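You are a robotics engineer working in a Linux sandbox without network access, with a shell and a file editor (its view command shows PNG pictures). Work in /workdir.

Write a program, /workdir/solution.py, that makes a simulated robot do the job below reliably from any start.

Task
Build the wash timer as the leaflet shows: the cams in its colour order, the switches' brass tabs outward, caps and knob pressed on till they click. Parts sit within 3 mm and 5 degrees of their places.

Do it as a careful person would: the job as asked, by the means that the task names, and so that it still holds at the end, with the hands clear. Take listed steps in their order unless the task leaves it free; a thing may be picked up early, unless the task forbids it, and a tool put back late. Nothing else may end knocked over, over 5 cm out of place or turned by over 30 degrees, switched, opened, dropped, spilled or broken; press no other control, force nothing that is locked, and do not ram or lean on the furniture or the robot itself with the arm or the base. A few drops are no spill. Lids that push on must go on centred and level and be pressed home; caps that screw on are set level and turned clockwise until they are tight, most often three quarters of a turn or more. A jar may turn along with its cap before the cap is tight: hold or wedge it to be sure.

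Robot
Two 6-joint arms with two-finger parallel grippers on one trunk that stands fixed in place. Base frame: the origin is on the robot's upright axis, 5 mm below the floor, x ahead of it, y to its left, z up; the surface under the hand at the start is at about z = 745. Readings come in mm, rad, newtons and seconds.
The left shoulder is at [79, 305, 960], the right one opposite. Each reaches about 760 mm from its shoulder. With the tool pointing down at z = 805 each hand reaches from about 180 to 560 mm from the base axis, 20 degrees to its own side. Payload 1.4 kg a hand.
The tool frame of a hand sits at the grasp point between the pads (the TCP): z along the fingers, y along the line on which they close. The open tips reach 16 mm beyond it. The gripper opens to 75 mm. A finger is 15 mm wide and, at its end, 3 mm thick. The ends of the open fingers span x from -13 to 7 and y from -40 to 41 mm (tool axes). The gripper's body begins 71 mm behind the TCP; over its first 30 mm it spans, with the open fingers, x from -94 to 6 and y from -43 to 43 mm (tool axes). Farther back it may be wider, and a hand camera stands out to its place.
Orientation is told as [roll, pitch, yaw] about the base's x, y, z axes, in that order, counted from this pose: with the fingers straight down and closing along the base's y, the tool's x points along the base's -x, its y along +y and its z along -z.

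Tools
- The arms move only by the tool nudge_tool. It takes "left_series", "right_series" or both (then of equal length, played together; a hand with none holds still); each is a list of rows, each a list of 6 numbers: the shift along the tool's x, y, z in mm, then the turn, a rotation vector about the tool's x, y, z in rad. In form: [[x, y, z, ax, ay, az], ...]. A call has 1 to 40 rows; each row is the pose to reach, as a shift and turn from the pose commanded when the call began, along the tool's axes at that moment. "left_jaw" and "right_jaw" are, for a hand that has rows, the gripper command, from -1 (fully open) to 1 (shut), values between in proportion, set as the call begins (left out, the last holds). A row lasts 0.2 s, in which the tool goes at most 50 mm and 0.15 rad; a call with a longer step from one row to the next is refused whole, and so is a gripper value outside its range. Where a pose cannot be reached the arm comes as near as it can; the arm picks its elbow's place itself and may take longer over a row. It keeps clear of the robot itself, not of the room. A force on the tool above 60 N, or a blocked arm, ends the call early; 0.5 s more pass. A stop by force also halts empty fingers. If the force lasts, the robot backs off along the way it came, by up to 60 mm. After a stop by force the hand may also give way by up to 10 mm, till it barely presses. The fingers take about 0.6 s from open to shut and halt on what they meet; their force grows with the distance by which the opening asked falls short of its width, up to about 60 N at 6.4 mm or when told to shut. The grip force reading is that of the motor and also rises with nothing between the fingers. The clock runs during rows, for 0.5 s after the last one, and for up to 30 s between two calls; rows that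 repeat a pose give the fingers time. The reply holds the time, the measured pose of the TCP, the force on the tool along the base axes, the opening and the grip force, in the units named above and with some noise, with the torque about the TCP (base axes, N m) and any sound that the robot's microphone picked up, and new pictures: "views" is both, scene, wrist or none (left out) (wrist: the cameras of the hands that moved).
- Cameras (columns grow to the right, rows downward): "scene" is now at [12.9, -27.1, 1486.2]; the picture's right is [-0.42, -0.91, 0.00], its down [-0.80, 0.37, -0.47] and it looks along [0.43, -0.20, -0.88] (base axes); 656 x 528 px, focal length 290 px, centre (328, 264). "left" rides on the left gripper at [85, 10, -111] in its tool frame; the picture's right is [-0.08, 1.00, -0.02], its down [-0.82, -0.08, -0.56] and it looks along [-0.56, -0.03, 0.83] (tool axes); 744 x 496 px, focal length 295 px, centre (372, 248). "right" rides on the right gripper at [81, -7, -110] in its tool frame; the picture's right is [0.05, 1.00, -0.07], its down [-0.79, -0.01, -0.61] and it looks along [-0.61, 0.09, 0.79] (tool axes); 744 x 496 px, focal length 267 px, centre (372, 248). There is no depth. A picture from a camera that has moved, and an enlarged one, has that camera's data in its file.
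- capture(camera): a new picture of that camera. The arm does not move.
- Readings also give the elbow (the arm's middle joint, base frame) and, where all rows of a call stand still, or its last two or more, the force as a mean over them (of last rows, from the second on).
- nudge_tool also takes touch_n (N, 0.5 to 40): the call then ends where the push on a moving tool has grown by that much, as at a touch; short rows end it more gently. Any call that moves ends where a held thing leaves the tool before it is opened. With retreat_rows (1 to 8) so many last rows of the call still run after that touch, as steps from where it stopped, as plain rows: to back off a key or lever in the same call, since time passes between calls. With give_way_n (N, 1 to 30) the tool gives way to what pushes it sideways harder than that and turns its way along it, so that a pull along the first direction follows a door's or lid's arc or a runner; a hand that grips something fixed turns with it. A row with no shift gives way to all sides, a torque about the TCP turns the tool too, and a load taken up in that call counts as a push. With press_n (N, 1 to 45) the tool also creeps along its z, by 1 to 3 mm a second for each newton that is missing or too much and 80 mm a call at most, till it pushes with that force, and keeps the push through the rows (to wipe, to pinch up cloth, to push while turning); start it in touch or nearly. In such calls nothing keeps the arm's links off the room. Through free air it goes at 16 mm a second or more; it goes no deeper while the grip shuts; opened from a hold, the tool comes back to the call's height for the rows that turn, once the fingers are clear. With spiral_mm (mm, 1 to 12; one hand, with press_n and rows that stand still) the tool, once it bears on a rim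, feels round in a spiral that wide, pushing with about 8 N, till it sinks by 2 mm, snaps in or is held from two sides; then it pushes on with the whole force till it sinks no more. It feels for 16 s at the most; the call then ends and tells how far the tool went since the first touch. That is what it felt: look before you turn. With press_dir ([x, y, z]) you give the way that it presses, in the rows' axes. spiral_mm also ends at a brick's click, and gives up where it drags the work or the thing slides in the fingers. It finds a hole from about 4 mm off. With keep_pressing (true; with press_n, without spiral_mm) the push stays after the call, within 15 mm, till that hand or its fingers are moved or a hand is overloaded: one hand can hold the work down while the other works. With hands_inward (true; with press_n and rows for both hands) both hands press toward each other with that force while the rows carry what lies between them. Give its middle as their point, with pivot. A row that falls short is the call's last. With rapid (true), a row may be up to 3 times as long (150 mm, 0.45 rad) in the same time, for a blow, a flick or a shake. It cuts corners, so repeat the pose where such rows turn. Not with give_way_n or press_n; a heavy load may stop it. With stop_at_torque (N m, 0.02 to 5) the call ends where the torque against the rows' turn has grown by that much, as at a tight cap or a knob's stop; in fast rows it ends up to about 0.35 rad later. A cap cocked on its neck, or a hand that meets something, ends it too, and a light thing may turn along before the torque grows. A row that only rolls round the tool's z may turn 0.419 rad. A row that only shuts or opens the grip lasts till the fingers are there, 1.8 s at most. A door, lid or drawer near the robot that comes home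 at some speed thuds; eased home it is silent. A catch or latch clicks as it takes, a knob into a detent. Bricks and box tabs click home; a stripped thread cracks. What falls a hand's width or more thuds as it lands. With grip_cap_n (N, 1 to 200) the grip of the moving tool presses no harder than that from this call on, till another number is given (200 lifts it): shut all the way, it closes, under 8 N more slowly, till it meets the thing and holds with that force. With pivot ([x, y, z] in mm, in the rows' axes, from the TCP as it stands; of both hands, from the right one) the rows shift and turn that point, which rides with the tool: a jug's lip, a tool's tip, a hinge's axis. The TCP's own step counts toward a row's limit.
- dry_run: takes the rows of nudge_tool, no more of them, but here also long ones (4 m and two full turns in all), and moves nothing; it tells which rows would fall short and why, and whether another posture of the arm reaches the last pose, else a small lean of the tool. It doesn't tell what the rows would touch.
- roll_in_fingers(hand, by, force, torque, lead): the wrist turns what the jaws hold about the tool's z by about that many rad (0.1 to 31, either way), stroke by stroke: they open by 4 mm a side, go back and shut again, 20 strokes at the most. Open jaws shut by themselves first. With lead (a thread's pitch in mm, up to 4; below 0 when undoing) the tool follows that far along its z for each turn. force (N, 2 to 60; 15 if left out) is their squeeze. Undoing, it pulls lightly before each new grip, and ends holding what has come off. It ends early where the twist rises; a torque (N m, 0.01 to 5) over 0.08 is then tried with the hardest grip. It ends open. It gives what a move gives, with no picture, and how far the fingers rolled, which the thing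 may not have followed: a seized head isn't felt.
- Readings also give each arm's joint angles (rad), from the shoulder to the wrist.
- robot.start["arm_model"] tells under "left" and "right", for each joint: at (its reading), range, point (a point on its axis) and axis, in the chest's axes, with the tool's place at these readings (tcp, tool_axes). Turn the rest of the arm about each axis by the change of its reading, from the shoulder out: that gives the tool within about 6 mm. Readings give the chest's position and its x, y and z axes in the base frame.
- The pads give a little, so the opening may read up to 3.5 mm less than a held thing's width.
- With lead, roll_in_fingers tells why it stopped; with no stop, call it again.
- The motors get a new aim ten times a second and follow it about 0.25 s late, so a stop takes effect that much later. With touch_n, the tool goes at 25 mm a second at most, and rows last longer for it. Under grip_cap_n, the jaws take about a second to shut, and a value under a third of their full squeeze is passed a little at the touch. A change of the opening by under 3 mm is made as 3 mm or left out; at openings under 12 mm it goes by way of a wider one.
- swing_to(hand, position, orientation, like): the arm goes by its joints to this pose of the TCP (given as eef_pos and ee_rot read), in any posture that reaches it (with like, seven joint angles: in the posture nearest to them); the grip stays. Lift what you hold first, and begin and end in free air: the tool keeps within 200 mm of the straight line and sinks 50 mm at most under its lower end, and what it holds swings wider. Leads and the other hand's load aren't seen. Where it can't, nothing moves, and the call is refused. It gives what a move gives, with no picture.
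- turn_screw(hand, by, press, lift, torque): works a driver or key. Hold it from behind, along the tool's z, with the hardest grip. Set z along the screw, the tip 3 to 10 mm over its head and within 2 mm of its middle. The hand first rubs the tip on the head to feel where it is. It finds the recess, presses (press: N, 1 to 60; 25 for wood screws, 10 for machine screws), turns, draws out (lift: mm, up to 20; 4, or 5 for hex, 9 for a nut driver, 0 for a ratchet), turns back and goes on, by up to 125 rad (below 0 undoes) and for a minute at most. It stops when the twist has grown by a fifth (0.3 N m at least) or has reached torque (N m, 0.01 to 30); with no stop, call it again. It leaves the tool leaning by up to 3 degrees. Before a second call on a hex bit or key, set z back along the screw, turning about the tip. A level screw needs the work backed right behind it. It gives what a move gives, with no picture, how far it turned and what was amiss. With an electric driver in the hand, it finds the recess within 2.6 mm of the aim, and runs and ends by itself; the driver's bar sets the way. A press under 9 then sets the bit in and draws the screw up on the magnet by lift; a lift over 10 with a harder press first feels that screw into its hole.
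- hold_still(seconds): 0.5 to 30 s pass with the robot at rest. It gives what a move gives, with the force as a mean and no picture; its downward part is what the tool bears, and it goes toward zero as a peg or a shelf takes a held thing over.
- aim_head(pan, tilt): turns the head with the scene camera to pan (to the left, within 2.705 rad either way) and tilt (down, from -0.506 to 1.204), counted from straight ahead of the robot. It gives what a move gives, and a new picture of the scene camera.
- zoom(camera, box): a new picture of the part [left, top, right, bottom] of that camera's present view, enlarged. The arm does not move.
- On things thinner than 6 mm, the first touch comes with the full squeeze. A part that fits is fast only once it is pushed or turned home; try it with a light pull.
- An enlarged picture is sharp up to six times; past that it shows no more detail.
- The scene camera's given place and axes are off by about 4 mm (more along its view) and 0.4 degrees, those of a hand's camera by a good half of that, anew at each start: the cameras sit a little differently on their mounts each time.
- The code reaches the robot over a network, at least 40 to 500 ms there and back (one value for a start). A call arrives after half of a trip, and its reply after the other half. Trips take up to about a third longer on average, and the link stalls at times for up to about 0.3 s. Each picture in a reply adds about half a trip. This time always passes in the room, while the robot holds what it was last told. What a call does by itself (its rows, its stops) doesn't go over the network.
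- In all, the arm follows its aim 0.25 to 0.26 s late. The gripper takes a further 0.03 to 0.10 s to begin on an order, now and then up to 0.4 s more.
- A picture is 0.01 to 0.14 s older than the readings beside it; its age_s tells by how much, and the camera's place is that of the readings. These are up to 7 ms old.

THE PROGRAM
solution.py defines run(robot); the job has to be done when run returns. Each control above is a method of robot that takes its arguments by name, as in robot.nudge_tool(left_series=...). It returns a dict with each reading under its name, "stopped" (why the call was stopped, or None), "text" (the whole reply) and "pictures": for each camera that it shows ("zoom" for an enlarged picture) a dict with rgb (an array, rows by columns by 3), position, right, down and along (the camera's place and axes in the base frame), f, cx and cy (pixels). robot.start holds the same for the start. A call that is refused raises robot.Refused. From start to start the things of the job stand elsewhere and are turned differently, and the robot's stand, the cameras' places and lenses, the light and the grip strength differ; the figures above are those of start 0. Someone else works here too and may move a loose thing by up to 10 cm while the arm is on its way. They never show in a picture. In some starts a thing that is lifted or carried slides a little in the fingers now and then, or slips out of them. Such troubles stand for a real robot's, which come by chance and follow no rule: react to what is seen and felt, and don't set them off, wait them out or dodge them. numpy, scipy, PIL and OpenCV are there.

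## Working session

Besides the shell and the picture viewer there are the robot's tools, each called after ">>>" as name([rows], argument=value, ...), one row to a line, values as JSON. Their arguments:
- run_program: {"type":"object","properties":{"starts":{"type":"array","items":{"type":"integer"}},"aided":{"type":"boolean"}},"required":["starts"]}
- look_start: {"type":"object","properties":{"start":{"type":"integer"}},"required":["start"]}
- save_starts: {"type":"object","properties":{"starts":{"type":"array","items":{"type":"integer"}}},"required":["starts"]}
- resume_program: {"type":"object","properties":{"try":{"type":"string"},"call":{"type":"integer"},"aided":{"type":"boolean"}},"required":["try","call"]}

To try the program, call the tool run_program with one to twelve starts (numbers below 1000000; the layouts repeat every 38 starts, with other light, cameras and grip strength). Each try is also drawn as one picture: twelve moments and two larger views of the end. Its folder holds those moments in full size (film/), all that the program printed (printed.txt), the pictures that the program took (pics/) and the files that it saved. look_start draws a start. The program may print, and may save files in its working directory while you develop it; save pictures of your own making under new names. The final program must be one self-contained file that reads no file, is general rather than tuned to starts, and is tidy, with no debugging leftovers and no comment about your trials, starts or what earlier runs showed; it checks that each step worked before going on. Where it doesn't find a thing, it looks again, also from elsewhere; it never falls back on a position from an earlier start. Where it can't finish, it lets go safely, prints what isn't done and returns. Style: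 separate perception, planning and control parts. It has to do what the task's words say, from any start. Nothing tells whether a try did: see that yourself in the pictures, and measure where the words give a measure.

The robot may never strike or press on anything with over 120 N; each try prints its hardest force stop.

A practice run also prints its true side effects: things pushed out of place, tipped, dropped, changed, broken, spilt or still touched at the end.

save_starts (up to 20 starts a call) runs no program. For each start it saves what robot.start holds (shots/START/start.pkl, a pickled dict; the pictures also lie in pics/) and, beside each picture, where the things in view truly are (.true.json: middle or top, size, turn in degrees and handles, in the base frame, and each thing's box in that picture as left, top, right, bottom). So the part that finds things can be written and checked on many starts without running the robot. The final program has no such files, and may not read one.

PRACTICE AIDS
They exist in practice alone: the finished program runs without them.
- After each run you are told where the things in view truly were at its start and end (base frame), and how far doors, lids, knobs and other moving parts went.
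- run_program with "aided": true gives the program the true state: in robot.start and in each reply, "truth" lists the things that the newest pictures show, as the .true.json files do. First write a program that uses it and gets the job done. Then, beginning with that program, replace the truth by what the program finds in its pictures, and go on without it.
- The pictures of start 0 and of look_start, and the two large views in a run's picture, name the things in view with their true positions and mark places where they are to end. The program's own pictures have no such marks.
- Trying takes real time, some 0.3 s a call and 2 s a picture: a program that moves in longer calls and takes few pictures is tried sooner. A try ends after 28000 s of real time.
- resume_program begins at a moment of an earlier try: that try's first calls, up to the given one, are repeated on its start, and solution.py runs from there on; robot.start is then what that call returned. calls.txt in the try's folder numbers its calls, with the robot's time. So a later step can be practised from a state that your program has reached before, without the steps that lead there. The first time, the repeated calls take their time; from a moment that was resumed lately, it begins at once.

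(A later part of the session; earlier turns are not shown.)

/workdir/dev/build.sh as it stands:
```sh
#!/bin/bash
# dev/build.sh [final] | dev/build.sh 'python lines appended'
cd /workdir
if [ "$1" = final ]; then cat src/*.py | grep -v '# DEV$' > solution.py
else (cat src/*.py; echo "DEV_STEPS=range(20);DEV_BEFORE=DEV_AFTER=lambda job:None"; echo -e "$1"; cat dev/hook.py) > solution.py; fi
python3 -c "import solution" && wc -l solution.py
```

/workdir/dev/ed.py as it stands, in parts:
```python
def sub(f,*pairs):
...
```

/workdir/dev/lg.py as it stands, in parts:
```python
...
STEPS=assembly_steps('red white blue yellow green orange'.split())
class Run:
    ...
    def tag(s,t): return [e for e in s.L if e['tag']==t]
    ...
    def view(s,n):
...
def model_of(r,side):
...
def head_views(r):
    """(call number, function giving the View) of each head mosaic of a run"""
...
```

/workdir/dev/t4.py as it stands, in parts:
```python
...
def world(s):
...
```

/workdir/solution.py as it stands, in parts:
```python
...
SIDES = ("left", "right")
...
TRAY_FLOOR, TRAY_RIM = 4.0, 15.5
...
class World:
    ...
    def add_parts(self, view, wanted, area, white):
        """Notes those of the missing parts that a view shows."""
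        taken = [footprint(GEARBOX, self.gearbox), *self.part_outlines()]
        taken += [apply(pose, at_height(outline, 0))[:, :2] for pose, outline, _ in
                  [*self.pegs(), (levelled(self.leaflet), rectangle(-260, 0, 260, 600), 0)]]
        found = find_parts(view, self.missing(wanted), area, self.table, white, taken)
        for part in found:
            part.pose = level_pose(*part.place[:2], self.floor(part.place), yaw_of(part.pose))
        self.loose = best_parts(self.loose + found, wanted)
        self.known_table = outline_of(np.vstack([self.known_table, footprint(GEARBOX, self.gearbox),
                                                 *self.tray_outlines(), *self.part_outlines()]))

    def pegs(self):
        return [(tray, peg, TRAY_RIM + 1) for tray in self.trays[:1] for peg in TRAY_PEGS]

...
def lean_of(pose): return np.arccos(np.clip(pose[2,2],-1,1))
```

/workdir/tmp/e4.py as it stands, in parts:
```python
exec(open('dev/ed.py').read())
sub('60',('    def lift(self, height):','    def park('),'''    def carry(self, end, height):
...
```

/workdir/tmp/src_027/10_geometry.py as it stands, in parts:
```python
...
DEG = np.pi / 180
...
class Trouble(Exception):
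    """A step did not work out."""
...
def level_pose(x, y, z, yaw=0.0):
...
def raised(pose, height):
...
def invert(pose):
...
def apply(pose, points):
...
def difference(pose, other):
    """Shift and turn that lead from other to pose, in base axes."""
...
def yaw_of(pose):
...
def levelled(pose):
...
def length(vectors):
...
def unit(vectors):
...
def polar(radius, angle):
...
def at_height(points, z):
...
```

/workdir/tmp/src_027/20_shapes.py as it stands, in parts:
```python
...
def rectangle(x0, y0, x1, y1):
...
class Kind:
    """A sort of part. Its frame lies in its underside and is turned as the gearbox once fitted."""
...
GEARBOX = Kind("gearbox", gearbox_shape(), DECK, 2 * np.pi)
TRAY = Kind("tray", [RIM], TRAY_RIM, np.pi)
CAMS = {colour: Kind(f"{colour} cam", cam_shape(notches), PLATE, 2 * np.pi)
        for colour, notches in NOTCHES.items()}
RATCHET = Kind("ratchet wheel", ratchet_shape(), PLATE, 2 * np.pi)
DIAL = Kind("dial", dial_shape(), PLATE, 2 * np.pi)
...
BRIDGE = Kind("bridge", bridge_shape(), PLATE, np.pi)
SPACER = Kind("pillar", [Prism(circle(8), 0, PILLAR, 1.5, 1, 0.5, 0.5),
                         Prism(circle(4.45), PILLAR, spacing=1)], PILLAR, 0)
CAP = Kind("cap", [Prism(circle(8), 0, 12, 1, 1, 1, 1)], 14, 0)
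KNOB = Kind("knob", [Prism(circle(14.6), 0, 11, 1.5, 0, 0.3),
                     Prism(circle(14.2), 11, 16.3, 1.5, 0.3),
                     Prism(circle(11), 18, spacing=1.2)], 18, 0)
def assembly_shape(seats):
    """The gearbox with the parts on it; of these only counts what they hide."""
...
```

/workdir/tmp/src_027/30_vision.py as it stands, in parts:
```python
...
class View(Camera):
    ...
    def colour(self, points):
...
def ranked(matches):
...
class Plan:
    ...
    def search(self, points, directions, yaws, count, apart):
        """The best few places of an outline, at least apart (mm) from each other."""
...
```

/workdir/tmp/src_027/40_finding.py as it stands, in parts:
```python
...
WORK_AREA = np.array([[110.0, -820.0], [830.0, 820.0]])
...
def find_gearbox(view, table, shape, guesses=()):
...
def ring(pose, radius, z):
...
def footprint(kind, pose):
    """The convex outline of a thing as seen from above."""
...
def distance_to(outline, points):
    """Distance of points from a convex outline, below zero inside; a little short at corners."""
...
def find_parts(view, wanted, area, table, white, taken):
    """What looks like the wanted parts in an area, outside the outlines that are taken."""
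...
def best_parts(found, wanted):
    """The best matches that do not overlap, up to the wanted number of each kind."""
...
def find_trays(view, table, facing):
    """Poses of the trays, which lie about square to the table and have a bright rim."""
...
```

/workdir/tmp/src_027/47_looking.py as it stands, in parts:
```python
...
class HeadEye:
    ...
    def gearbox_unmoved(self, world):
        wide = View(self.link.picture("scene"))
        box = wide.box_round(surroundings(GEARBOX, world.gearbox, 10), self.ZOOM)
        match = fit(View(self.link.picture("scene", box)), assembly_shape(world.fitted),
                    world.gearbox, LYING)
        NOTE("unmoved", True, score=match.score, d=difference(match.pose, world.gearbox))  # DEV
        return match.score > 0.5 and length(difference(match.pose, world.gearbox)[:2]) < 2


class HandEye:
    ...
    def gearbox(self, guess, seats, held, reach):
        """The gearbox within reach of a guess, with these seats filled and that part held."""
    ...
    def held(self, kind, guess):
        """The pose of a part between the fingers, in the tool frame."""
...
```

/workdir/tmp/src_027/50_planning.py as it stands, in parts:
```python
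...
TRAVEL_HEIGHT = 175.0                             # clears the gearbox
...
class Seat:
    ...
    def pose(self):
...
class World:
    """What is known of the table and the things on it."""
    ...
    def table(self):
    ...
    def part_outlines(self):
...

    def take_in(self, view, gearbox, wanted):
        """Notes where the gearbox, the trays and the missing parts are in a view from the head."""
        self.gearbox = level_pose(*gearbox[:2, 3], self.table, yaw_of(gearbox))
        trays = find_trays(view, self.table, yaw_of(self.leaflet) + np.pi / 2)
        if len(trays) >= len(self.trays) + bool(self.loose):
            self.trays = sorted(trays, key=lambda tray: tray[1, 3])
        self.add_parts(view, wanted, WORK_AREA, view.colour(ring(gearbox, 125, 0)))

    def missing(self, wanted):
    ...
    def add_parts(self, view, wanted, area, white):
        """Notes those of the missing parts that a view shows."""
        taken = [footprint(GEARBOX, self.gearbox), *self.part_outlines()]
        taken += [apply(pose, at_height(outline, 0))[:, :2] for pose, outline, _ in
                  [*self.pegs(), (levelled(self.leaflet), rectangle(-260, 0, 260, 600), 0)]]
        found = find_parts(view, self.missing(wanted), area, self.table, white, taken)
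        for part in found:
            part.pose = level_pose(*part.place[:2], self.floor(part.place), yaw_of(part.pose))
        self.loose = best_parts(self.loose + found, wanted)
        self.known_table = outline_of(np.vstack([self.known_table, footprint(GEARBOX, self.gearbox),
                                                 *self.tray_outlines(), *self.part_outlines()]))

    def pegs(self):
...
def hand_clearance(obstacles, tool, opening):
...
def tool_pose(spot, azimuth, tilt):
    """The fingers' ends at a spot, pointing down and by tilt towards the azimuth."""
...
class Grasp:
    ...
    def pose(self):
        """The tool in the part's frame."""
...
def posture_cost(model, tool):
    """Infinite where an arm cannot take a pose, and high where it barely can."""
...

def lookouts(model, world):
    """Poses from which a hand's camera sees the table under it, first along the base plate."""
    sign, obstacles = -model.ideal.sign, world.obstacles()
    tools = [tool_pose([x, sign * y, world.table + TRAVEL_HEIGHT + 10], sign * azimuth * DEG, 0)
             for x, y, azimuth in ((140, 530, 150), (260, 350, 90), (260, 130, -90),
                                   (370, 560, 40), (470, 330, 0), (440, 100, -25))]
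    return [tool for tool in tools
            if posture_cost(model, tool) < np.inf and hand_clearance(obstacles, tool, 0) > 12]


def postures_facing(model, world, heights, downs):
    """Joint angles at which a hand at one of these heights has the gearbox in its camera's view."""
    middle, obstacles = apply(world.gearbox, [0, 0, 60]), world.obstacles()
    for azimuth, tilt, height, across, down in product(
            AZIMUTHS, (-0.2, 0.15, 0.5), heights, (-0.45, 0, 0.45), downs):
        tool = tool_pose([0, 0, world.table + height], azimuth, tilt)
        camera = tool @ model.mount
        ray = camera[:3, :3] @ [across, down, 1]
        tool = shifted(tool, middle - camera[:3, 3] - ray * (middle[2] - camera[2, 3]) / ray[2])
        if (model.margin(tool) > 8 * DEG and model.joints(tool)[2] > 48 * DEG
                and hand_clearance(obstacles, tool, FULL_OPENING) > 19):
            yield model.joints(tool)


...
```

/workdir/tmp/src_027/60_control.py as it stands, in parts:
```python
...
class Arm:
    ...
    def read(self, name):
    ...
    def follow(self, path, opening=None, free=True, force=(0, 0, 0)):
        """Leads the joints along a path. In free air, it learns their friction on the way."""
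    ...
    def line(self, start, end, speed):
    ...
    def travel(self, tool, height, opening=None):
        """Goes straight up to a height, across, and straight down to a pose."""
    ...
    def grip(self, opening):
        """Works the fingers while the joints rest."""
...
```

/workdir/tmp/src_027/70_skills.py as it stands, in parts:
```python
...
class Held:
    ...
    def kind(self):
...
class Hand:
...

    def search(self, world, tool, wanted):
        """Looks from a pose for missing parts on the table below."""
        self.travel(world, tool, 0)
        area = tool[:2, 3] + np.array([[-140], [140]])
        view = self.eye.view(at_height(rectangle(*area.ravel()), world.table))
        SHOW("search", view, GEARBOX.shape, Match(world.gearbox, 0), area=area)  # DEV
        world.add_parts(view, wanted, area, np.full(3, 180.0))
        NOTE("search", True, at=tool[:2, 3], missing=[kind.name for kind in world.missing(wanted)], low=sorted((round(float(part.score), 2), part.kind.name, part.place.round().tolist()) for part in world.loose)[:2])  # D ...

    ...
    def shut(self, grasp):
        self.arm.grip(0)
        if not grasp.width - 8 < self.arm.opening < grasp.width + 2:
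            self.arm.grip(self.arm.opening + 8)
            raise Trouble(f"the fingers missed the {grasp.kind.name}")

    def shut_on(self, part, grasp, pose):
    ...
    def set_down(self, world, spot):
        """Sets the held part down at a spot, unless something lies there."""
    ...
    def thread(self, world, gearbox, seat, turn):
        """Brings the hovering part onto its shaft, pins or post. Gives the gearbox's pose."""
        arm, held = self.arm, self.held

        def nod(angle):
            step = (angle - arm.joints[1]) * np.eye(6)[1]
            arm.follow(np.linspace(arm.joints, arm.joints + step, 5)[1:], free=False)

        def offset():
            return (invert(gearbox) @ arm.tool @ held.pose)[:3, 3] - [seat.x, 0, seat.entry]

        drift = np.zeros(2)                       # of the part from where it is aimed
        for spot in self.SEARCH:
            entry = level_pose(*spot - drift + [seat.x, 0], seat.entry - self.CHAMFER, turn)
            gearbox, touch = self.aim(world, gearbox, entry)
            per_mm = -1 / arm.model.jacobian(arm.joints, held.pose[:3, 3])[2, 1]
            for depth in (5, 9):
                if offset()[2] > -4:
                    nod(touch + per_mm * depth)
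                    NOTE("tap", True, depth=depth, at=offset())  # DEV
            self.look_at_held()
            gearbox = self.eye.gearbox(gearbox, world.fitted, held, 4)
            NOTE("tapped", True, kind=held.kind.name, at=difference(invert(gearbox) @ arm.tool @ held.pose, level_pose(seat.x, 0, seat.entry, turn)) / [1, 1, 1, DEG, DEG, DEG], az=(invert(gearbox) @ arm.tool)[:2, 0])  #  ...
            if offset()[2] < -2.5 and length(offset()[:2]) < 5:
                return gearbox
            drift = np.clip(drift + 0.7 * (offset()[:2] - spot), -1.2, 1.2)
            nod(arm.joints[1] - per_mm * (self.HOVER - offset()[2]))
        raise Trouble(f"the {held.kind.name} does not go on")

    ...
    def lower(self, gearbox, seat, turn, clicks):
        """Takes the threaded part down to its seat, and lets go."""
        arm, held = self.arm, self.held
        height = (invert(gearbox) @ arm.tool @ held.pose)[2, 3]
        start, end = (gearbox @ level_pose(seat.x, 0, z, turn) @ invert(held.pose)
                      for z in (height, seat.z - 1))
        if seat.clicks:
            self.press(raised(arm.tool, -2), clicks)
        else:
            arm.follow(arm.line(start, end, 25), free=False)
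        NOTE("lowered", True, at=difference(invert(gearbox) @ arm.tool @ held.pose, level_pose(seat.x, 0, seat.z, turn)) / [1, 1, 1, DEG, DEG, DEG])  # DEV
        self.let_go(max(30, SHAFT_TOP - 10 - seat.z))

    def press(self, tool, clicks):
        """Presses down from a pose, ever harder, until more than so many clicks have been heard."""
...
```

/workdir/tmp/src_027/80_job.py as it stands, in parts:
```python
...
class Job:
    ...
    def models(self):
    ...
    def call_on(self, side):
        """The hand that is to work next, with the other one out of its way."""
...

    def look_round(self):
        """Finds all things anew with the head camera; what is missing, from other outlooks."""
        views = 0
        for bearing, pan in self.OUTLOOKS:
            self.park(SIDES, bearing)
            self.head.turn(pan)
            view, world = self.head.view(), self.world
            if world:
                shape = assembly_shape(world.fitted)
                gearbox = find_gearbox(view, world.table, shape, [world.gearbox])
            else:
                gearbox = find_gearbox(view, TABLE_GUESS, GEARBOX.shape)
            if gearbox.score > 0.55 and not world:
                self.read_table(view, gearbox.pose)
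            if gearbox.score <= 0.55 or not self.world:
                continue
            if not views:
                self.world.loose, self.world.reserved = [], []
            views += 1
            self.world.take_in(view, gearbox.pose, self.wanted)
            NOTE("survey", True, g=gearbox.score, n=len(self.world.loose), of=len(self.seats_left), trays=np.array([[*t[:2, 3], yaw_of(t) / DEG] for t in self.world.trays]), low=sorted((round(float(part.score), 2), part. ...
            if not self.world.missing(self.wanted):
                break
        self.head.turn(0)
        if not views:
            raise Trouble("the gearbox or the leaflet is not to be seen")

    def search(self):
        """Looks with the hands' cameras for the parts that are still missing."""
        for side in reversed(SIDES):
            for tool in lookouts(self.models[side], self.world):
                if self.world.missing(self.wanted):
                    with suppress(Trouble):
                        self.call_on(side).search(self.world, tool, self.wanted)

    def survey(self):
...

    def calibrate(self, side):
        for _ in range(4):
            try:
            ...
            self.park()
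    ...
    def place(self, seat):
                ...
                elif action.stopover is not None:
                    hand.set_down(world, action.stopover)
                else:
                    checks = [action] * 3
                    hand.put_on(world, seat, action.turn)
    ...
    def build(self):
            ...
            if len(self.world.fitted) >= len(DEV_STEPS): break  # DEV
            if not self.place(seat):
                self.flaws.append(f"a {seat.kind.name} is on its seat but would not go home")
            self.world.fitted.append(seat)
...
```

```bash
cd /workdir && cat > tmp/a.py <<'EOF'
import glob,re,collections,numpy as np
for f in sorted(glob.glob('runs/02[2-7]_*/notes.txt')):
    taps=[];Ls=open(f).read().splitlines()
    for i,l in enumerate(Ls):
        m=re.search(r' tap depth=(\d+) at=\[(.*?)\]',l)
        if m: taps.append((int(m.group(1)),float(m.group(2).split()[2])))
        m=re.search(r' tapped kind=(.*) at=\[(.*?)\]',l)
        if m:
            z=float(m.group(2).split()[2])
            if -4.3<z<-1.7:
                nx=next((x for x in Ls[i:] if ' lowered' in x or ' aim ' in x),'')
                print(f[5:16],m.group(1),taps,m.group(2),'|',nx[:45])
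            taps=[]
EOF
python3 tmp/a.py; sed -n 183,216p src/20_shapes.py; grep -n "def bridge_shape" -A8 src/20_shapes.py
```

```text
024_start43 cap [(5, 0.78), (9, 1.3)] 1.60 -2.40 -1.91 -2.20 -1.01 0.02 | 2136 aim miss=[0.82 3.89 -5.50 1.01 -1.17 -0.
024_start45 cap [(5, -5.06)] 0.13 -0.51 -4.12 -1.34 -1.40 0.02 | 825 lowered at=[-0.33 -1.07 0.42 -1.34 -1.51 
024_start46 switch [(5, -1.67), (9, -2.13)] -0.78 -0.49 -1.80 -0.52 0.35 -0.13 | 551 aim miss=[0.08 -1.32 -4.19 -0.36 0.01 0.1
024_start46 knob [(5, -4.64)] -0.57 -0.58 -3.82 -1.02 -0.22 0.27 | 1104 lowered at=[0.20 0.18 0.96 -1.21 -0.09 0
024_start47 bridge [(5, -1.95), (9, -1.23)] 0.82 0.31 -2.35 1.06 -0.50 -0.01 | 709 aim miss=[-0.18 -0.61 -7.11 0.53 0.04 -0.
024_start47 cap [(5, -4.85)] 2.08 1.89 -3.94 3.29 -2.80 0.58 | 808 aim miss=[0.59 -2.31 -7.61 1.60 -2.32 -0.
024_start48 cap [(5, -2.76), (9, -2.55)] 0.51 1.15 -2.34 1.20 -0.32 0.28 | 864 aim miss=[0.67 -0.29 -5.99 0.08 -0.49 -0.
024_start49 white cam [(5, -4.17)] 0.28 0.13 -3.74 0.32 -0.72 -0.08 | 271 lowered at=[-0.61 0.24 0.77 0.10 0.08 0.2
024_start49 switch [(5, -4.11)] 0.19 0.16 -3.91 0.57 -0.58 0.19 | 321 lowered at=[-0.38 0.20 0.79 -0.22 0.20 -0
024_start50 blue cam [(5, -4.1)] 0.38 0.18 -3.86 0.50 -0.73 0.01 | 376 lowered at=[-0.55 -0.70 0.79 -0.03 0.09 0
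024_start54 blue cam [(5, -4.57)] -0.99 0.07 -3.84 0.08 0.09 0.07 | 349 lowered at=[0.32 -0.24 0.94 -0.22 -0.18 -
024_start54 cap [(5, -4.36)] -1.49 -0.56 -2.94 0.74 0.24 -0.49 | 813 lowered at=[-1.70 -0.06 -4.40 0.78 0.61 -
025_start20 switch [(5, -4.05)] 0.29 -0.26 -4.05 -0.42 -1.43 -0.10 | 209 lowered at=[0.03 0.78 0.32 -0.08 0.05 -0.
025_start20 cap [(5, -1.85), (9, -2.1)] -1.40 0.31 -2.48 -0.37 -0.29 0.23 | 845 aim miss=[-3.93 -1.69 -8.35 -0.56 0.76 -0
025_start22 blue cam [(5, -5.02)] -0.25 -0.37 -4.12 -0.63 0.13 0.10 | 345 lowered at=[-2.10 0.49 0.39 0.11 0.04 0.1
025_start23 switch [(5, -4.14)] 0.24 -0.11 -3.74 1.06 -1.43 -0.07 | 601 lowered at=[0.93 0.43 -0.20 0.38 -0.52 0.
025_start23 bridge [(5, -1.68), (9, -2.12)] 0.38 0.43 -2.71 0.74 -1.10 0.01 | 868 lowered at=[-0.37 0.19 24.5 -0.38 0.90 -0
025_start24 blue cam [(5, -4.26)] 0.33 0.26 -3.46 0.74 -0.06 -0.10 | 352 lowered at=[0.58 -0.78 -0.19 0.08 -0.05 0
025_start25 switch [(5, -5.22)] -0.48 0.06 -4.04 -0.51 0.83 -0.02 | 547 lowered at=[-1.05 0.31 0.90 0.13 0.61 0.0
025_start25 cap [(5, -4.98)] -0.52 -0.17 -3.56 -0.05 0.39 0.11 | 712 lowered at=[1.28 -0.87 -0.80 -0.32 0.30 0
025_start26 green cam [(5, -4.66)] -0.33 0.60 -4.13 1.27 0.74 -0.13 | 532 lowered at=[0.21 -0.02 0.32 -0.24 -0.08 0
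025_start26 knob [(5, -4.05)] 2.07 1.02 -3.38 1.64 0.65 1.21 | 859 lowered at=[0.94 -0.10 3.96 1.92 0.68 0.8
025_start27 switch [(5, -4.4)] -0.01 0.00 -3.74 1.01 -0.78 -0.22 | 443 lowered at=[0.01 -0.08 0.68 -0.12 -0.14 -
025_start27 dial [(5, -5.2)] 2.12 0.51 -3.59 0.84 -1.45 -0.20 | 789 lowered at=[1.27 0.23 3.80 0.33 -0.46 -0.
026_start42 switch [(5, -4.24)] -0.01 -0.56 -4.16 -0.06 -0.58 -0.21 | 350 lowered at=[0.36 0.65 0.72 0.10 -0.01 -0.
026_start60 switch [(5, -5.25)] -0.75 -0.53 -4.15 -0.60 0.39 -0.03 | 397 lowered at=[-0.31 0.59 1.13 0.18 0.06 0.2
026_start65 bridge [(5, -1.87), (9, -1.86)] 0.92 -0.29 -2.49 0.12 -1.11 0.14 | 705 aim miss=[-0.90 -1.24 -8.15 -0.55 0.33 -0
027_start39 switch [(5, -5.08)] -0.09 -0.37 -4.07 -0.86 0.65 0.11 | 363 lowered at=[0.27 0.45 -0.42 0.03 -0.38 0.
027_start76 red cam [(5, -4.14)] -0.14 0.46 -4.15 0.65 1.16 -0.11 | 200 lowered at=[-0.57 0.93 0.20 0.31 -0.29 0.
027_start78 bridge [(5, -2.27), (9, -2.91)] -0.02 0.15 -2.65 -0.83 0.25 0.01 | 821 lowered at=[0.49 0.29 24.8 0.71 -0.55 0.7
027_start79 switch [(5, -1.28), (9, -2.48)] 0.42 0.52 -2.10 1.05 -0.17 0.10 | 188 aim miss=[-1.09 -2.13 -6.72 -0.56 0.01 -0
027_start81 switch [(5, -4.52)] 0.26 -0.59 -3.86 -0.71 -0.91 0.11 | 650 lowered at=[1.30 -0.67 -0.07 -0.35 -0.63 
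027_start93 switch [(5, -4.24)] 0.05 0.11 -4.21 -0.31 -0.01 0.02 | 258 lowered at=[0.58 0.52 -0.68 0.13 -0.24 0.
027_start95 cap [(5, -1.86), (9, -2.4)] 0.17 -0.15 -3.38 0.01 0.66 0.14 | 813 lowered at=[0.89 0.24 -1.85 0.13 0.88 0.1
@dataclass(eq=False)
class Kind:
    """A sort of part. Its frame lies in its underside and is turned as the gearbox once fitted."""

    name: str
    shape: list
    height: float
    period: float                                 # turn after which it is the same; 0 if round

    @property
    def flat(self):
        return self.height == PLATE


GEARBOX = Kind("gearbox", gearbox_shape(), DECK, 2 * np.pi)
TRAY = Kind("tray", [RIM], TRAY_RIM, np.pi)
CAMS = {colour: Kind(f"{colour} cam", cam_shape(notches), PLATE, 2 * np.pi)
        for colour, notches in NOTCHES.items()}
RATCHET = Kind("ratchet wheel", ratchet_shape(), PLATE, 2 * np.pi)
DIAL = Kind("dial", dial_shape(), PLATE, 2 * np.pi)
SWITCH = Kind("switch", switch_shape(), PLATE, 2 * np.pi)
BRIDGE = Kind("bridge", bridge_shape(), PLATE, np.pi)
SPACER = Kind("pillar", [Prism(circle(8), 0, PILLAR, 1.5, 1, 0.5, 0.5),
                         Prism(circle(4.45), PILLAR, spacing=1)], PILLAR, 0)
CAP = Kind("cap", [Prism(circle(8), 0, 12, 1, 1, 1, 1)], 14, 0)
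KNOB = Kind("knob", [Prism(circle(14.6), 0, 11, 1.5, 0, 0.3),
                     Prism(circle(14.2), 11, 16.3, 1.5, 0.3),
                     Prism(circle(11), 18, spacing=1.2)], 18, 0)


def assembly_shape(seats):
    """The gearbox with the parts on it; of these only counts what they hide."""
    return GEARBOX.shape + [Prism(footprint(seat.kind, seat.pose), seat.z,
                                  seat.z + seat.kind.height + 0.5, top=0) for seat in seats]
163:def bridge_shape():
164-    return [Prism(rectangle(-102, -17, 102, 17), 0, PLATE, 3, 1, 0.3)] + [
165-        Prism(circle(radius, x), PLATE, spacing=1)
166-        for radius, x in ((5.1, -POST_X), (6.2, 0), (5.1, POST_X))]
167-
168-
169-def leaflet_panel(step):
170-    """Left, bottom, right and top of a step's panel, from the middle of the leaflet's foot."""
171-    row, column = divmod(step - 1, 5)
```

```bash
cd /workdir && cat dev/ed.py && cat > tmp/e.py <<'EOF'
exec(open('dev/ed.py').read())
sub('50',
'''    def take_in(self, view, gearbox, wanted):
        """Notes where the gearbox, the trays and the missing parts are in a view from the head."""
        self.gearbox = level_pose(*gearbox[:2, 3], self.table, yaw_of(gearbox))
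        trays = find_trays(view, self.table, yaw_of(self.leaflet) + np.pi / 2)
        if len(trays) >= len(self.trays) + bool(self.loose):
            self.trays = sorted(trays, key=lambda tray: tray[1, 3])
        self.add_parts(view, wanted, WORK_AREA, view.colour(ring(gearbox, 125, 0)))
''','''    def start_anew(self, gearbox):
        self.gearbox = level_pose(*gearbox[:2, 3], self.table, yaw_of(gearbox))
        self.loose, self.reserved = [], []

    def take_in(self, view, wanted):
        """Notes where the trays and the missing parts are in a view from the head."""
        trays = [tray for tray in find_trays(view, self.table, yaw_of(self.leaflet) + np.pi / 2)
                 if distance_to(footprint(TRAY, tray), self.gearbox[:3, 3]) > 0]
        if len(trays) >= len(self.trays) + bool(self.loose):
            self.trays = sorted(trays, key=lambda tray: tray[1, 3])
        self.add_parts(view, wanted, WORK_AREA, view.colour(ring(self.gearbox, 125, 0)))

    def recall(self, parts, wanted):
        """Takes it that missing parts which were seen before lie hidden where they were."""
        for part in ranked(parts):
            if self.missing(wanted)[part.kind]:
                self.loose = best_parts(self.loose + [part], wanted)
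''',
'''        taken = [footprint(GEARBOX, self.gearbox), *self.part_outlines()]
        taken += [apply(pose, at_height(outline, 0))[:, :2] for pose, outline, _ in
                  [*self.pegs(), (levelled(self.leaflet), rectangle(-260, 0, 260, 600), 0)]]
        found = find_parts(view, self.missing(wanted), area, self.table, white, taken)
''','''        behind_leaflet, *pegs = (
            apply(pose, at_height(outline, 0))[:, :2] for pose, outline, _ in
            [(levelled(self.leaflet), rectangle(-260, 0, 260, 600), 0), *self.pegs()])
        taken = [footprint(GEARBOX, self.gearbox), behind_leaflet, *self.part_outlines()]
        found = find_parts(view, self.missing(wanted), area, self.table, white, taken)
        found = [part for part in found          # a bare peg looks much like a cap
                 if part.kind is not CAP or all(distance_to(peg, part.place) > 0 for peg in pegs)]
''',
('def lookouts(model, world):','def postures_facing'),
'''def lookouts(model, world):
    """Spots on the table, first along the base plate, each with a pose from which a hand sees it."""
    sign, obstacles, height = -model.ideal.sign, world.obstacles(), TRAVEL_HEIGHT + 10
    for x, y, azimuth in ((140, 530, 150), (260, 350, 90), (260, 130, -90), (370, 560, 40),
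                          (470, 330, 0), (470, 100, -25), (620, 480, 20), (640, 200, -10)):
        spot, azimuth = np.array([x, sign * y]), sign * azimuth * DEG
        for tilt in (0, 0.3, 0.55, 0.75):
            place = spot - polar(height * np.tan(tilt), azimuth)
            tool = tool_pose([*place, world.table + height], azimuth, tilt)
            if posture_cost(model, tool) < np.inf and hand_clearance(obstacles, tool, 0) > 12:
                yield spot, tool
                break


''')
sub('70',
'''    def search(self, world, tool, wanted):
        """Looks from a pose for missing parts on the table below."""
        self.travel(world, tool, 0)
        area = tool[:2, 3] + np.array([[-140], [140]])
''','''    def search(self, world, spot, tool, wanted):
        """Looks from a pose for missing parts round a spot on the table."""
        self.travel(world, tool, 0)
        area = spot + np.array([[-140], [140]])
''',
'''        if not grasp.width - 8 < self.arm.opening < grasp.width + 2:
            self.arm.grip(self.arm.opening + 8)
            raise Trouble(f"the fingers missed the {grasp.kind.name}")
''','''        widest = grasp.width + (-0.3 if grasp.kind in DISCS else 1.5)     # discs sink into the pads
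        if not grasp.width - 8 < self.arm.opening < widest:
            self.arm.grip(self.arm.opening + 8)
            raise Trouble(f"the fingers missed the {grasp.kind.name} or caught more than that")
''',
'''            for depth in (5, 9):
                if offset()[2] > -4:
''','''            for depth, highest in ((5, np.inf), (9, np.inf), (13, -1.7)):
                if -5.5 < offset()[2] < highest:
''',
'if offset()[2] < -2.5 and','if offset()[2] < -4 and',
'''        height = (invert(gearbox) @ arm.tool @ held.pose)[2, 3]
        start, end = (gearbox @ level_pose(seat.x, 0, z, turn) @ invert(held.pose)
                      for z in (height, seat.z - 1))
        if seat.clicks:
            self.press(raised(arm.tool, -2), clicks)
        else:
            arm.follow(arm.line(start, end, 25), free=False)
''','''
        def height():
            return (invert(gearbox) @ arm.tool @ held.pose)[2, 3]

        start, end = (gearbox @ level_pose(seat.x, 0, z, turn) @ invert(held.pose)
                      for z in (height(), seat.z - 1))
        if seat.clicks:
            self.press(raised(arm.tool, -2), clicks)
        else:
            arm.follow(arm.line(start, end, 25), free=False)
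            if height() > max(seat.z + 8, seat.entry - 7):
                raise Trouble(f"the {held.kind.name} does not go down")
''')
sub('47','world.gearbox)[:2]) < 2\n','world.gearbox)[:2]) < 6\n')
sub('80',
'''    def look_round(self):
        """Finds all things anew with the head camera; what is missing, from other outlooks."""
        views = 0
        for bearing, pan in self.OUTLOOKS:
''','''    def look_round(self, outlooks=OUTLOOKS):
        """Finds all things anew with the head camera; what is missing, from other outlooks."""
        views = 0
        for bearing, pan in outlooks:
''',
'''                self.world.loose, self.world.reserved = [], []
            views += 1
            self.world.take_in(view, gearbox.pose, self.wanted)
''','''                self.world.start_anew(gearbox.pose)
            views += 1
            self.world.take_in(view, self.wanted)
''',
'''            for tool in lookouts(self.models[side], self.world):
                if self.world.missing(self.wanted):
                    with suppress(Trouble):
                        self.call_on(side).search(self.world, tool, self.wanted)
''','''            for spot, tool in lookouts(self.models[side], self.world):
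                if self.world.missing(self.wanted):
                    with suppress(Trouble):
                        self.call_on(side).search(self.world, spot, tool, self.wanted)
''',
'''    def calibrate(self, side):
''','''    def glance(self):
        """Notes what has shifted since the last look, as trays do when parts are taken from them."""
        known = self.world.loose
        with suppress(Trouble):
            self.look_round(self.OUTLOOKS[:1])
        self.world.recall(known, self.wanted)

    def calibrate(self, side):
''',
'''                    hand.set_down(world, action.stopover)
''','''                    hand.set_down(world, action.stopover)
                    self.glance()
''',
'''            if not self.place(seat):
''','''            self.glance()
            if not self.place(seat):
''')
sub('20','''SWITCH = Kind("switch"''','''DISCS = [*CAMS.values(), RATCHET, DIAL]
SWITCH = Kind("switch"''')
EOF
python3 tmp/e.py && dev/build.sh && python3 dev/lint.py | grep -v "unused local"; grep -h "slid w=" runs/02[4-7]*/notes.txt | awk '{print $3}' | sort | uniq -c
```

```text
def sub(f,*pairs):
    import glob
    f=glob.glob(f'/workdir/src/{f}*')[0];s=open(f).read()
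    for a,b in zip(pairs[::2],pairs[1::2]):
        if isinstance(a,tuple):
            i=s.index(a[0]);j=s.index(a[1],i) if a[1] else len(s);s=s[:i]+b+s[j:]
        else:
            assert a in s,(f,a);s=s.replace(a,b)
    open(f,'w').write(s)
2677 solution.py
UNDEFINED top k
UNDEFINED top step
UNDEFINED top x
UNDEFINED top colour
UNDEFINED top notches
used once: ['__getattr__']
odd attrs: ['at', 'capture', 'format_exc', 'fun', 'next_fast_len', 'process_time', 'time', 'write']
arity 58 eye 1 [(0, 0, [], None)]
arity 571 eye 1 [(0, 0, [], None)]
arity 779 eye 1 [(0, 0, [], None)]
arity 1134 eye 1 [(0, 0, [], None)]
arity 1135 eye 1 [(0, 0, [], None)]
arity 578 eye 1 [(0, 0, [], None)]
arity 985 eye 1 [(0, 0, [], None)]
arity 666 circle 5 [(1, 3, ['radius', 'x', 'y'], None)]
arity 946 eye 1 [(0, 0, [], None)]
arity 1288 eye 1 [(0, 0, [], None)]
arity 1433 eye 1 [(0, 0, [], None)]
arity 1969 eye 1 [(0, 0, [], None)]
arity 2313 eye 1 [(0, 0, [], None)]
arity 859 eye 1 [(0, 0, [], None)]
arity 1563 eye 1 [(0, 0, [], None)]
long lines: 32
      1 w=2.20
      1 w=2.30
      2 w=7.60
      1 w=8.00
      6 w=9.60
      2 w=9.70
      2 w=9.80
      2 w=9.90
```

```bash
cd /workdir && sed -n '/^class Arm:/,$p' src/60_control.py
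```

```text
class Arm:
    """One arm, commanded joint by joint so that the friction of each can be made up for."""

    STIFFNESS = np.array([80, 80, 80, 10, 10, 10]) * 1000.0           # N mm per rad
    SLACK = np.array([0.22, 0.08, 0.05, 0.12, 0.13, 0.1]) * DEG       # between motor and link
    # How far the command has to lead a joint that turns down (first row) or up (second row):
    # without load, and for each N m that weight puts on it.
    LEADS = np.array([[-0.55, -0.3, -0.3, -0.8, -0.75, -0.75],
                      [0.55, 0.35, 0.25, 0.8, 0.75, 0.75]]) * DEG
    LEADS_BY_LOAD = np.array([[0, -0.18, -0.18, -0.3, -1.5, 0],
                              [0, 0.11, 0.11, -0.3, -1.5, 0]]) * DEG
    LAGS = np.array([0, 0, 0, 0.4, 0.4, 0.4])                         # in rows
    FINEST = 0.04 * DEG
    ROWS, PAYLOAD = 40, 13.7

    def __init__(self, link, side):
        self.link, self.side, self.ideal = link, side, Kinematics(side)
        picture = link.robot.start["pictures"].get(side) or link.picture(side)
        self.lens = picture["f"], (picture["cx"], picture["cy"]), np.shape(picture["rgb"])[1::-1]
        self.model = ArmModel(self.ideal, invert(self.read_pose) @ camera_pose(picture))
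        self.learnt_leads = np.zeros((2, 6))

    def read(self, name):
        return self.link.reading[f"{self.side}_{name}"]

    @property
    def read_pose(self):
        rotation = Rotation.from_euler("xyz", self.read("ee_rot")).as_matrix()
        return make_pose(rotation @ rot_y(np.pi), self.read("eef_pos"))

    @property
    def motors(self):
        return np.delete(self.read("joint angles"), 2)

    @property
    def command(self):
        return self.link.commands.get(self.side, self.motors)

    @property
    def joints(self):
        strain = np.clip((self.command - self.motors) / (0.25 * DEG), -1, 1)
        return self.motors - self.SLACK * strain

    @property
    def tool(self):
        return self.model.tool(self.joints)

    @property
    def camera(self):
        return Camera(self.tool @ self.model.mount, *self.lens)

    @property
    def opening(self):
        return self.read("gripper_width")

    def play(self, commands, opening=None):
        """Sends joint commands as rows of tool poses."""
        rows = [self.command]
        for command in commands:
            step = difference(self.ideal.forward(command), self.ideal.forward(rows[-1]))
            count = 1 + int(max(length(step[:3]) / 45, length(step[3:]) / 0.137))
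            rows += list(np.linspace(rows[-1], command, count + 1)[1:])
        for first in range(1, len(rows), self.ROWS):
            batch = rows[first:first + self.ROWS]
            back = invert(self.ideal.forward(self.command))
            steps = [difference(back @ self.ideal.forward(joints), np.eye(4)) for joints in batch]
            order = {f"{self.side}_series": [step.tolist() for step in steps]}
            if opening is not None:
                order[f"{self.side}_jaw"] = float(np.clip(1 - 2 * opening / FULL_OPENING, -1, 1))
            reply = self.link.act("nudge_tool", **order)
            self.link.commands[self.side] = batch[-1]
            short = "".join(reply[key] for key in reply if "out of reach" in key)
            if amiss := reply["stopped"] or short:
                self.link.forget_commands()
                raise Trouble(f"the {self.side} arm stopped short: {amiss}")

    def lead(self, joints, ways):
        """How far the commands lie ahead of joints that turn down (-1), rest (0) or turn up (1)."""
        down, up = (self.LEADS + self.LEADS_BY_LOAD * self.ideal.weight_torques(joints)
                    + self.learnt_leads)
        return (up + down) / 2 + ways * (up - down) / 2

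    def strain(self, joints, force):
        """How far the commands have to lie off the joints for the fingertips to exert a force."""
        return force @ self.model.jacobian(joints, TIP)[:3] / self.STIFFNESS

    def follow(self, path, opening=None, free=True, force=(0, 0, 0)):
        """Leads the joints along a path. In free air, it learns their friction on the way."""
        here, ways = self.joints, np.zeros(6)
        commands = [here + self.lead(here, ways) + self.strain(here, force)]
        for joints, ahead in zip(path, [*path[1:], path[-1]]):
            turning = np.abs(joints - here) > self.FINEST
            ways = np.where(turning, np.sign(joints - here), ways)
            here = np.where(turning, joints, here)
            commands.append(here + self.lead(here, ways) + self.strain(here, force)
                            + self.LAGS * (ahead - joints))
        before = self.joints  # DEV
        self.play(commands + commands[-1:], opening)
        NOTE("follow", side=self.side, before=before, goal=here, after=self.joints, ways=ways, lead=self.lead(here, ways), free=free, rows=len(path))  # DEV
        if free and length(difference(self.model.tool(here), self.tool)[:3]) > 35:
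            raise Trouble(f"something holds the {self.side} arm up")
        if free and here[2] > 42 * DEG:           # a nearly straight arm follows only loosely
            short = np.stack([ways < 0, ways > 0]) * (here - self.joints)
            self.learnt_leads = np.clip(self.learnt_leads + 0.3 * short, -0.7 * DEG, 0.7 * DEG)

    def paced(self, poses, speed):
        """Joint angles, one set a row, along closely spaced poses at a top speed in mm/s."""
        steps = np.array([difference(*pair) for pair in zip(poses[1:], poses)])
        way = np.r_[0, np.cumsum(np.maximum(length(steps[:, :3]), 330 * length(steps[:, 3:])))]
        strides = np.ones(1) * min(5, 0.2 * speed)
        while strides.sum() < way[-1]:
            from_end = np.minimum(np.arange(len(strides) + 1), np.arange(len(strides) + 1)[::-1])
            strides = np.minimum(5 + 12 * from_end, 0.2 * speed)
        joints = np.array([self.model.joints(pose) for pose in poses])
        marks = np.cumsum(strides) / strides.sum() * way[-1]
        return list(np.stack([np.interp(marks, way, angles) for angles in joints.T], 1))

    def line(self, start, end, speed):
        return self.paced(between(start, end, 16), speed)

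    def move(self, *tools, speed=60, free=True):
        """Goes straight to each of some poses."""
        self.follow([joints for start, end in zip((self.tool, *tools), tools)
                     for joints in self.line(start, end, speed)], free=free)

    def settle(self, tool, tolerance):
        """Goes on correcting until the tool is within tolerance of a pose."""
        for _ in range(4):
            miss = difference(tool, self.tool)
            if max(length(miss[:3]), 80 * length(miss[3:])) < tolerance:
                return
            self.move(tool)

    def travel(self, tool, height, opening=None):
        """Goes straight up to a height, across, and straight down to a pose."""
        def lifted(pose):
            return raised(pose, max(0.0, height - pose[2, 3]))

        if self.tool[2, 3] < height - 10:
            self.move(lifted(self.tool), speed=150, free=self.side in self.link.sure)
        if self.side not in self.link.sure:
            self.fix_command()
        start, end = (self.model.joints(lifted(pose)) for pose in (self.tool, tool))
        across = [lifted(self.model.tool(joints)) for joints in np.linspace(start, end, 30)]
        path = self.paced([self.tool, *across], 220) + self.line(lifted(tool), tool, 130)
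        self.follow(path, opening)

    def fix_command(self):
        """Rows count from the last command, which is not told; a swing on the spot sets it."""
        joints = self.ideal.clipped(self.joints, 5 * DEG)
        pose = self.ideal.forward(joints)
        angles = Rotation.from_matrix(pose[:3, :3] @ rot_y(np.pi)).as_euler("xyz")
        self.link.act("swing_to", hand=self.side, position=pose[:3, 3].tolist(),
                      orientation=angles.tolist(), like=np.insert(joints, 2, 0).tolist())
        self.link.commands[self.side] = joints
        self.link.sure.add(self.side)

    def grip(self, opening):
        """Works the fingers while the joints rest."""
        self.play([self.joints + self.lead(self.joints, 0)] * 3, opening)

    def push(self, joints, force):
        """Strains with the fingertips against what holds the joints at these angles."""
        strain = self.strain(joints, force)
        command = joints + strain + self.lead(joints, np.clip(strain / DEG, -1, 1))
        count = 2 + int(np.abs(command - self.command).max() / DEG)
        self.play([*np.linspace(self.command, command, count), command])

    def carry(self, end, height):
        """Takes a heavy load to a pose, feeling for the force that keeps it about this high."""
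        weight, count = 3.0, 3 + int(length(difference(end, self.tool)[:3]) / 30)
        for pose in [self.tool] * 6 + between(self.tool, end, count):
            aloft = raised(pose, height)
            self.follow(self.line(self.tool, aloft, 25), free=False, force=weight * UP)
            NOTE("lift", True, weight=weight, miss=difference(self.tool, pose) / [1, 1, 1, DEG, DEG, DEG])  # DEV
            weight = np.clip(weight + 0.12 * (aloft[2, 3] - self.tool[2, 3]), 0, self.PAYLOAD)
        self.follow(self.line(self.tool, end, 15), free=False, force=weight * UP)
        self.push(self.model.joints(end), np.zeros(3))

    def park(self, height, bearing):
        """Moves aside, out of the head camera's view."""
        bearing = -self.ideal.sign * bearing
        spot = self.ideal.shoulder + [*polar(260, bearing), 10]
        self.travel(tool_pose(spot, bearing, 0), height)
```

```bash
cd /workdir && cat > tmp/a.py <<'EOF'
exec(open('dev/lg.py').read())
import sys
for name in sys.argv[1:]:
  r=Run(name);H=head_views(r);W=r.tag('world')
  seen=set()
  for n,f in H[::-1]:
    w=next((w for w in W if w['n']>n),None);k=w['fitted'] if w else (20 if 'is built' in open(r.dir+'/printed.txt').read() else None)
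    if k is None or k in seen or k<3: continue
    seen.add(k);w0=w or W[-1]
    v=f();world=World(w0['gearbox'],w0['leaflet'],w0['trays'],fitted=STEPS[:k])
    g=find_gearbox(v,world.table,assembly_shape(world.fitted),[world.gearbox]);old=world.gearbox;world.start_anew(g.pose)
    taken=[footprint(GEARBOX,world.gearbox),apply(levelled(world.leaflet),at_height(rectangle(-260,0,260,600),0))[:,:2]]+([footprint(K[a],p) for a,p in w['loose']] if w else [])
    found=find_parts(v,Counter({SWITCH:2,SPACER:2,CAP:2,KNOB:1,DIAL:1,BRIDGE:1}),WORK_AREA,world.table,v.colour(ring(world.gearbox,125,0)),taken)
    out=[]
    for p in ranked(found):
        if p.score>.62:
            d=min([99]+[length(np.cross(apply(world.gearbox,s.pose[:3,3])-v.eye,unit(p.place-v.eye))) for s in world.fitted if s.kind is p.kind])
            pg=min(length(apply(t,[*o.mean(0),0])[:2]-p.place[:2]) for t,o,_ in world.pegs())
            out.append('%s %.2f (%d,%d) d%.0f pg%.0f'%(p.kind.name,p.score,*p.place[:2],d,min(pg,99)))
    print(name,n,k,'g%.2f'%g.score,difference(g.pose,old)[:3].round(1),out,flush=True)
EOF
(OMP_NUM_THREADS=1 python3 tmp/a.py 027:76 027:78 027:79 027:91 027:93 026:21 026:59 > tmp/o1.txt 2>&1 &) ; OMP_NUM_THREADS=1 python3 tmp/a.py 027:94 027:95 027:81 027:84 027:88 026:26 026:61; sleep 20; cat tmp/o1.txt
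```

```text
027:94 897 20 g0.88 [-1.5  1.6  1.3] []
027:94 690 15 g0.88 [-0.   0.  -0.5] []
027:95 920 20 g0.81 [ 0.3 -0.1  1.2] ['cap 0.68 (595,-252) d1 pg99']
027:95 748 15 g0.91 [-0.   0.  -1.9] []
027:95 548 11 g0.89 [ 0.   0.  -0.3] []
027:95 305 6 g0.84 [0.  0.  0.6] []
027:81 1140 20 g0.92 [-1.8 -0.1  1.8] ['cap 0.77 (499,26) d1 pg99', 'cap 0.71 (547,-171) d1 pg67', 'bridge 0.66 (317,-197) d99 pg99']
027:81 1065 18 g0.92 [0.  0.  1.6] ['cap 0.77 (499,26) d1 pg99', 'cap 0.72 (547,-171) d1 pg67']
027:81 919 15 g0.92 [ 0.   0.  -0.2] []
027:81 610 11 g0.94 [-0.   0.   0.3] []
027:81 496 9 g0.94 [0.  0.  0.2] []
027:84 1076 20 g0.89 [0.2 0.1 3. ] ['cap 0.65 (489,-11) d2 pg99']
027:84 879 15 g0.89 [-0.   0.   0.7] []
027:84 626 11 g0.91 [ 0.  -0.   1.3] []
027:84 557 10 g0.91 [ 0.  -0.   1.4] []
027:88 1044 20 g0.92 [1.3 0.8 0.7] ['cap 0.73 (478,282) d1 pg99', 'cap 0.71 (614,134) d1 pg99']
027:88 927 18 g0.89 [-0.  -0.   0.8] ['cap 0.76 (478,282) d2 pg99', 'cap 0.69 (614,134) d1 pg99']
027:88 237 3 g0.89 [0. 0. 0.] []
026:26 935 20 g0.71 [ 0.1 -1.8 -2.2] ['cap 0.76 (410,-331) d1 pg77', 'cap 0.72 (497,-147) d1 pg99']
026:26 590 11 g0.92 [0.  0.  0.3] []
026:26 474 9 g0.92 [0.  0.  0.4] ['switch 0.62 (250,-87) d99 pg99']
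026:61 910 20 g0.95 [-2.6  0.1  4.4] ['cap 0.67 (532,-151) d2 pg99']
027:76 966 20 g0.70 [-0.2 -0.6 -1.5] ['cap 0.69 (460,-328) d1 pg99', 'cap 0.68 (599,-178) d0 pg99', 'bridge 0.63 (617,473) d99 pg99', 'bridge 0.63 (733,447) d99 pg99']
027:76 546 10 g0.90 [-0.   0.  -0.3] []
027:78 777 15 g0.92 [ 0.   0.  -0.5] []
027:79 1214 14 g0.88 [-0.   0.  -1.2] ['pillar 0.99 (547,-311) d99 pg2']
027:91 998 20 g0.92 [ 2.3  0.2 -0.6] ['cap 0.67 (554,123) d1 pg99']
027:91 800 15 g0.91 [ 0.   0.  -1.1] []
027:91 634 11 g0.94 [ 0.   0.  -1.9] []
027:91 536 9 g0.94 [ 0.   0.  -1.6] []
027:93 916 20 g0.92 [0.1 0.1 2.2] ['cap 0.72 (597,-252) d2 pg99']
027:93 726 15 g0.94 [0.  0.  0.4] []
026:21 1309 20 g0.93 [-0.4  2.7 -0.8] ['cap 0.73 (445,-310) d1 pg99']
026:21 977 11 g0.95 [-0.   0.   0.2] []
026:21 787 9 g0.95 [0.  0.  0.7] []
026:21 503 7 g0.95 [0. 0. 1.] []
026:21 416 6 g0.94 [-0.   0.   0.1] []
026:21 288 4 g0.93 [-0.   0.   0.3] []
026:59 1109 20 g0.91 [-0.6 -0.3  1.1] ['cap 0.62 (455,-309) d1 pg99']
026:59 794 11 g0.91 [ 0.  0. -0.] []
026:59 601 9 g0.91 [ 0.  -0.   0.1] []
026:59 484 7 g0.93 [ 0.   0.  -0.1] []
026:59 399 6 g0.90 [ 0.   0.  -0.2] []
```

```bash
cd /workdir && cat > tmp/e.py <<'EOF'
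exec(open('dev/ed.py').read())
sub('50',
('        behind_leaflet, *pegs = (','        for part in found:\n            part.pose = level_pose(*part.place[:2], self.floor'),
'''        behind_leaflet = apply(levelled(self.leaflet), at_height(rectangle(-260, 0, 260, 600), 0))
        taken = [footprint(GEARBOX, self.gearbox), behind_leaflet[:, :2], *self.part_outlines()]
        found = find_parts(view, self.missing(wanted), area, self.table, white, taken)
        found = [part for part in found if not self.is_mistaken(view, part)]
''',
'''    def pegs(self):
''','''    def is_mistaken(self, view, part):
        """Whether a seeming part is a fitted one in the same line of sight, or just a peg."""
        doubles = [apply(self.gearbox, seat.pose[:3, 3]) for seat in self.fitted
                   if seat.kind is part.kind]
        doubles += [apply(tray, [*peg.mean(0), TRAY_FLOOR]) for tray, peg, _ in self.pegs()
                    if part.kind is CAP]
        sight = unit(part.place - view.eye)
        return any(length(np.cross(double - view.eye, sight)) < 6 for double in doubles)

    def pegs(self):
''')
EOF
python3 tmp/e.py && dev/build.sh final && awk 'length>100' solution.py; dev/build.sh; cat > tmp/a.py <<'EOF'
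exec(open('dev/lg.py').read())
r=Run('027:79');w=r.tag('world')[0]
world=World(w['gearbox'],w['leaflet'],w['trays'],fitted=STEPS[:17])
for side in SIDES:
    m=model_of(r,side)
    for spot,tool in lookouts(m,world): print(side,spot,tool[:3,3].round(),round(180-lean_of(tool)/DEG))
print([(s.kind.name,s.entry-s.z) for s in STEPS])
v=head_views(r)[0][1]();world=World(w['gearbox'],w['leaflet']);want=Counter(s.kind for s in STEPS)
t=time.time();world.take_in(v,want);print(len(world.loose),world.missing(want),time.time()-t)
EOF
python3 tmp/a.py; grep -h " gearbox d=" runs/02[5-7]*/notes.txt | sed 's/.*\[//' | awk '{print sqrt($1*$1+$2*$2)}' | sort -n | tail -8
```

```text
2604 solution.py
    """Spots on the table, first along the base plate, each with a pose from which a hand sees it."""
        """Notes what has shifted since the last look, as trays do when parts are taken from them."""
2683 solution.py
left [140 530] [143. 528. 938.] 0
left [260 350] [260. 346. 938.] 0
left [260 130] [260. 134. 938.] 0
left [370 560] [322. 520. 938.] 17
left [470 330] [407. 330. 938.] 17
left [470 100] [413. 127. 938.] 17
left [620 480] [507. 439. 937.] 32
left [640 200] [521. 221. 937.] 32
right [ 140 -530] [ 143. -528.  938.] 0
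right [ 260 -350] [ 260. -346.  938.] 0
right [ 260 -130] [ 260. -134.  938.] 0
right [ 370 -560] [ 367. -558.  938.] 0
right [ 470 -330] [ 407. -330.  938.] 17
right [ 470 -100] [ 413. -127.  938.] 17
right [ 620 -480] [ 507. -439.  937.] 32
right [ 640 -200] [ 521. -221.  937.] 32
[('ratchet wheel', 85.7), ('switch', 49.7), ('red cam', 77.7), ('switch', 41.7), ('white cam', 69.7), ('switch', 33.7), ('blue cam', 61.7), ('switch', 25.700000000000003), ('yellow cam', 53.7), ('switch', 17.700000000000003), ('green cam', 45.7), ('switch', 9.700000000000003), ('orange cam', 37.7), ('pillar', 76.3), ('pillar', 76.3), ('bridge', 27.700000000000003), ('cap', 10.299999999999997), ('cap', 10.299999999999997), ('dial', 19.700000000000003), ('knob', 11.700000000000003)]
20 Counter() 8.308539390563965
3.28866
4.31836
4.41192
4.66979
4.93579
6.0134
6.9754
7.84077
```

```bash
cd /workdir && cat > tmp/e.py <<'EOF'
exec(open('dev/ed.py').read())
sub('50','Spots on the table, first along the base plate, each with a pose from which a hand sees it.','Spots on the table, first along the base plate, each with a pose from which to see it.')
sub('80','Notes what has shifted since the last look, as trays do when parts are taken from them.','Notes what has shifted since the last look, as a tray may when a part is taken.')
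EOF
python3 tmp/e.py && dev/build.sh && rm -rf tmp/src_028 && cp -r src tmp/src_028
```

```text
2683 solution.py
```

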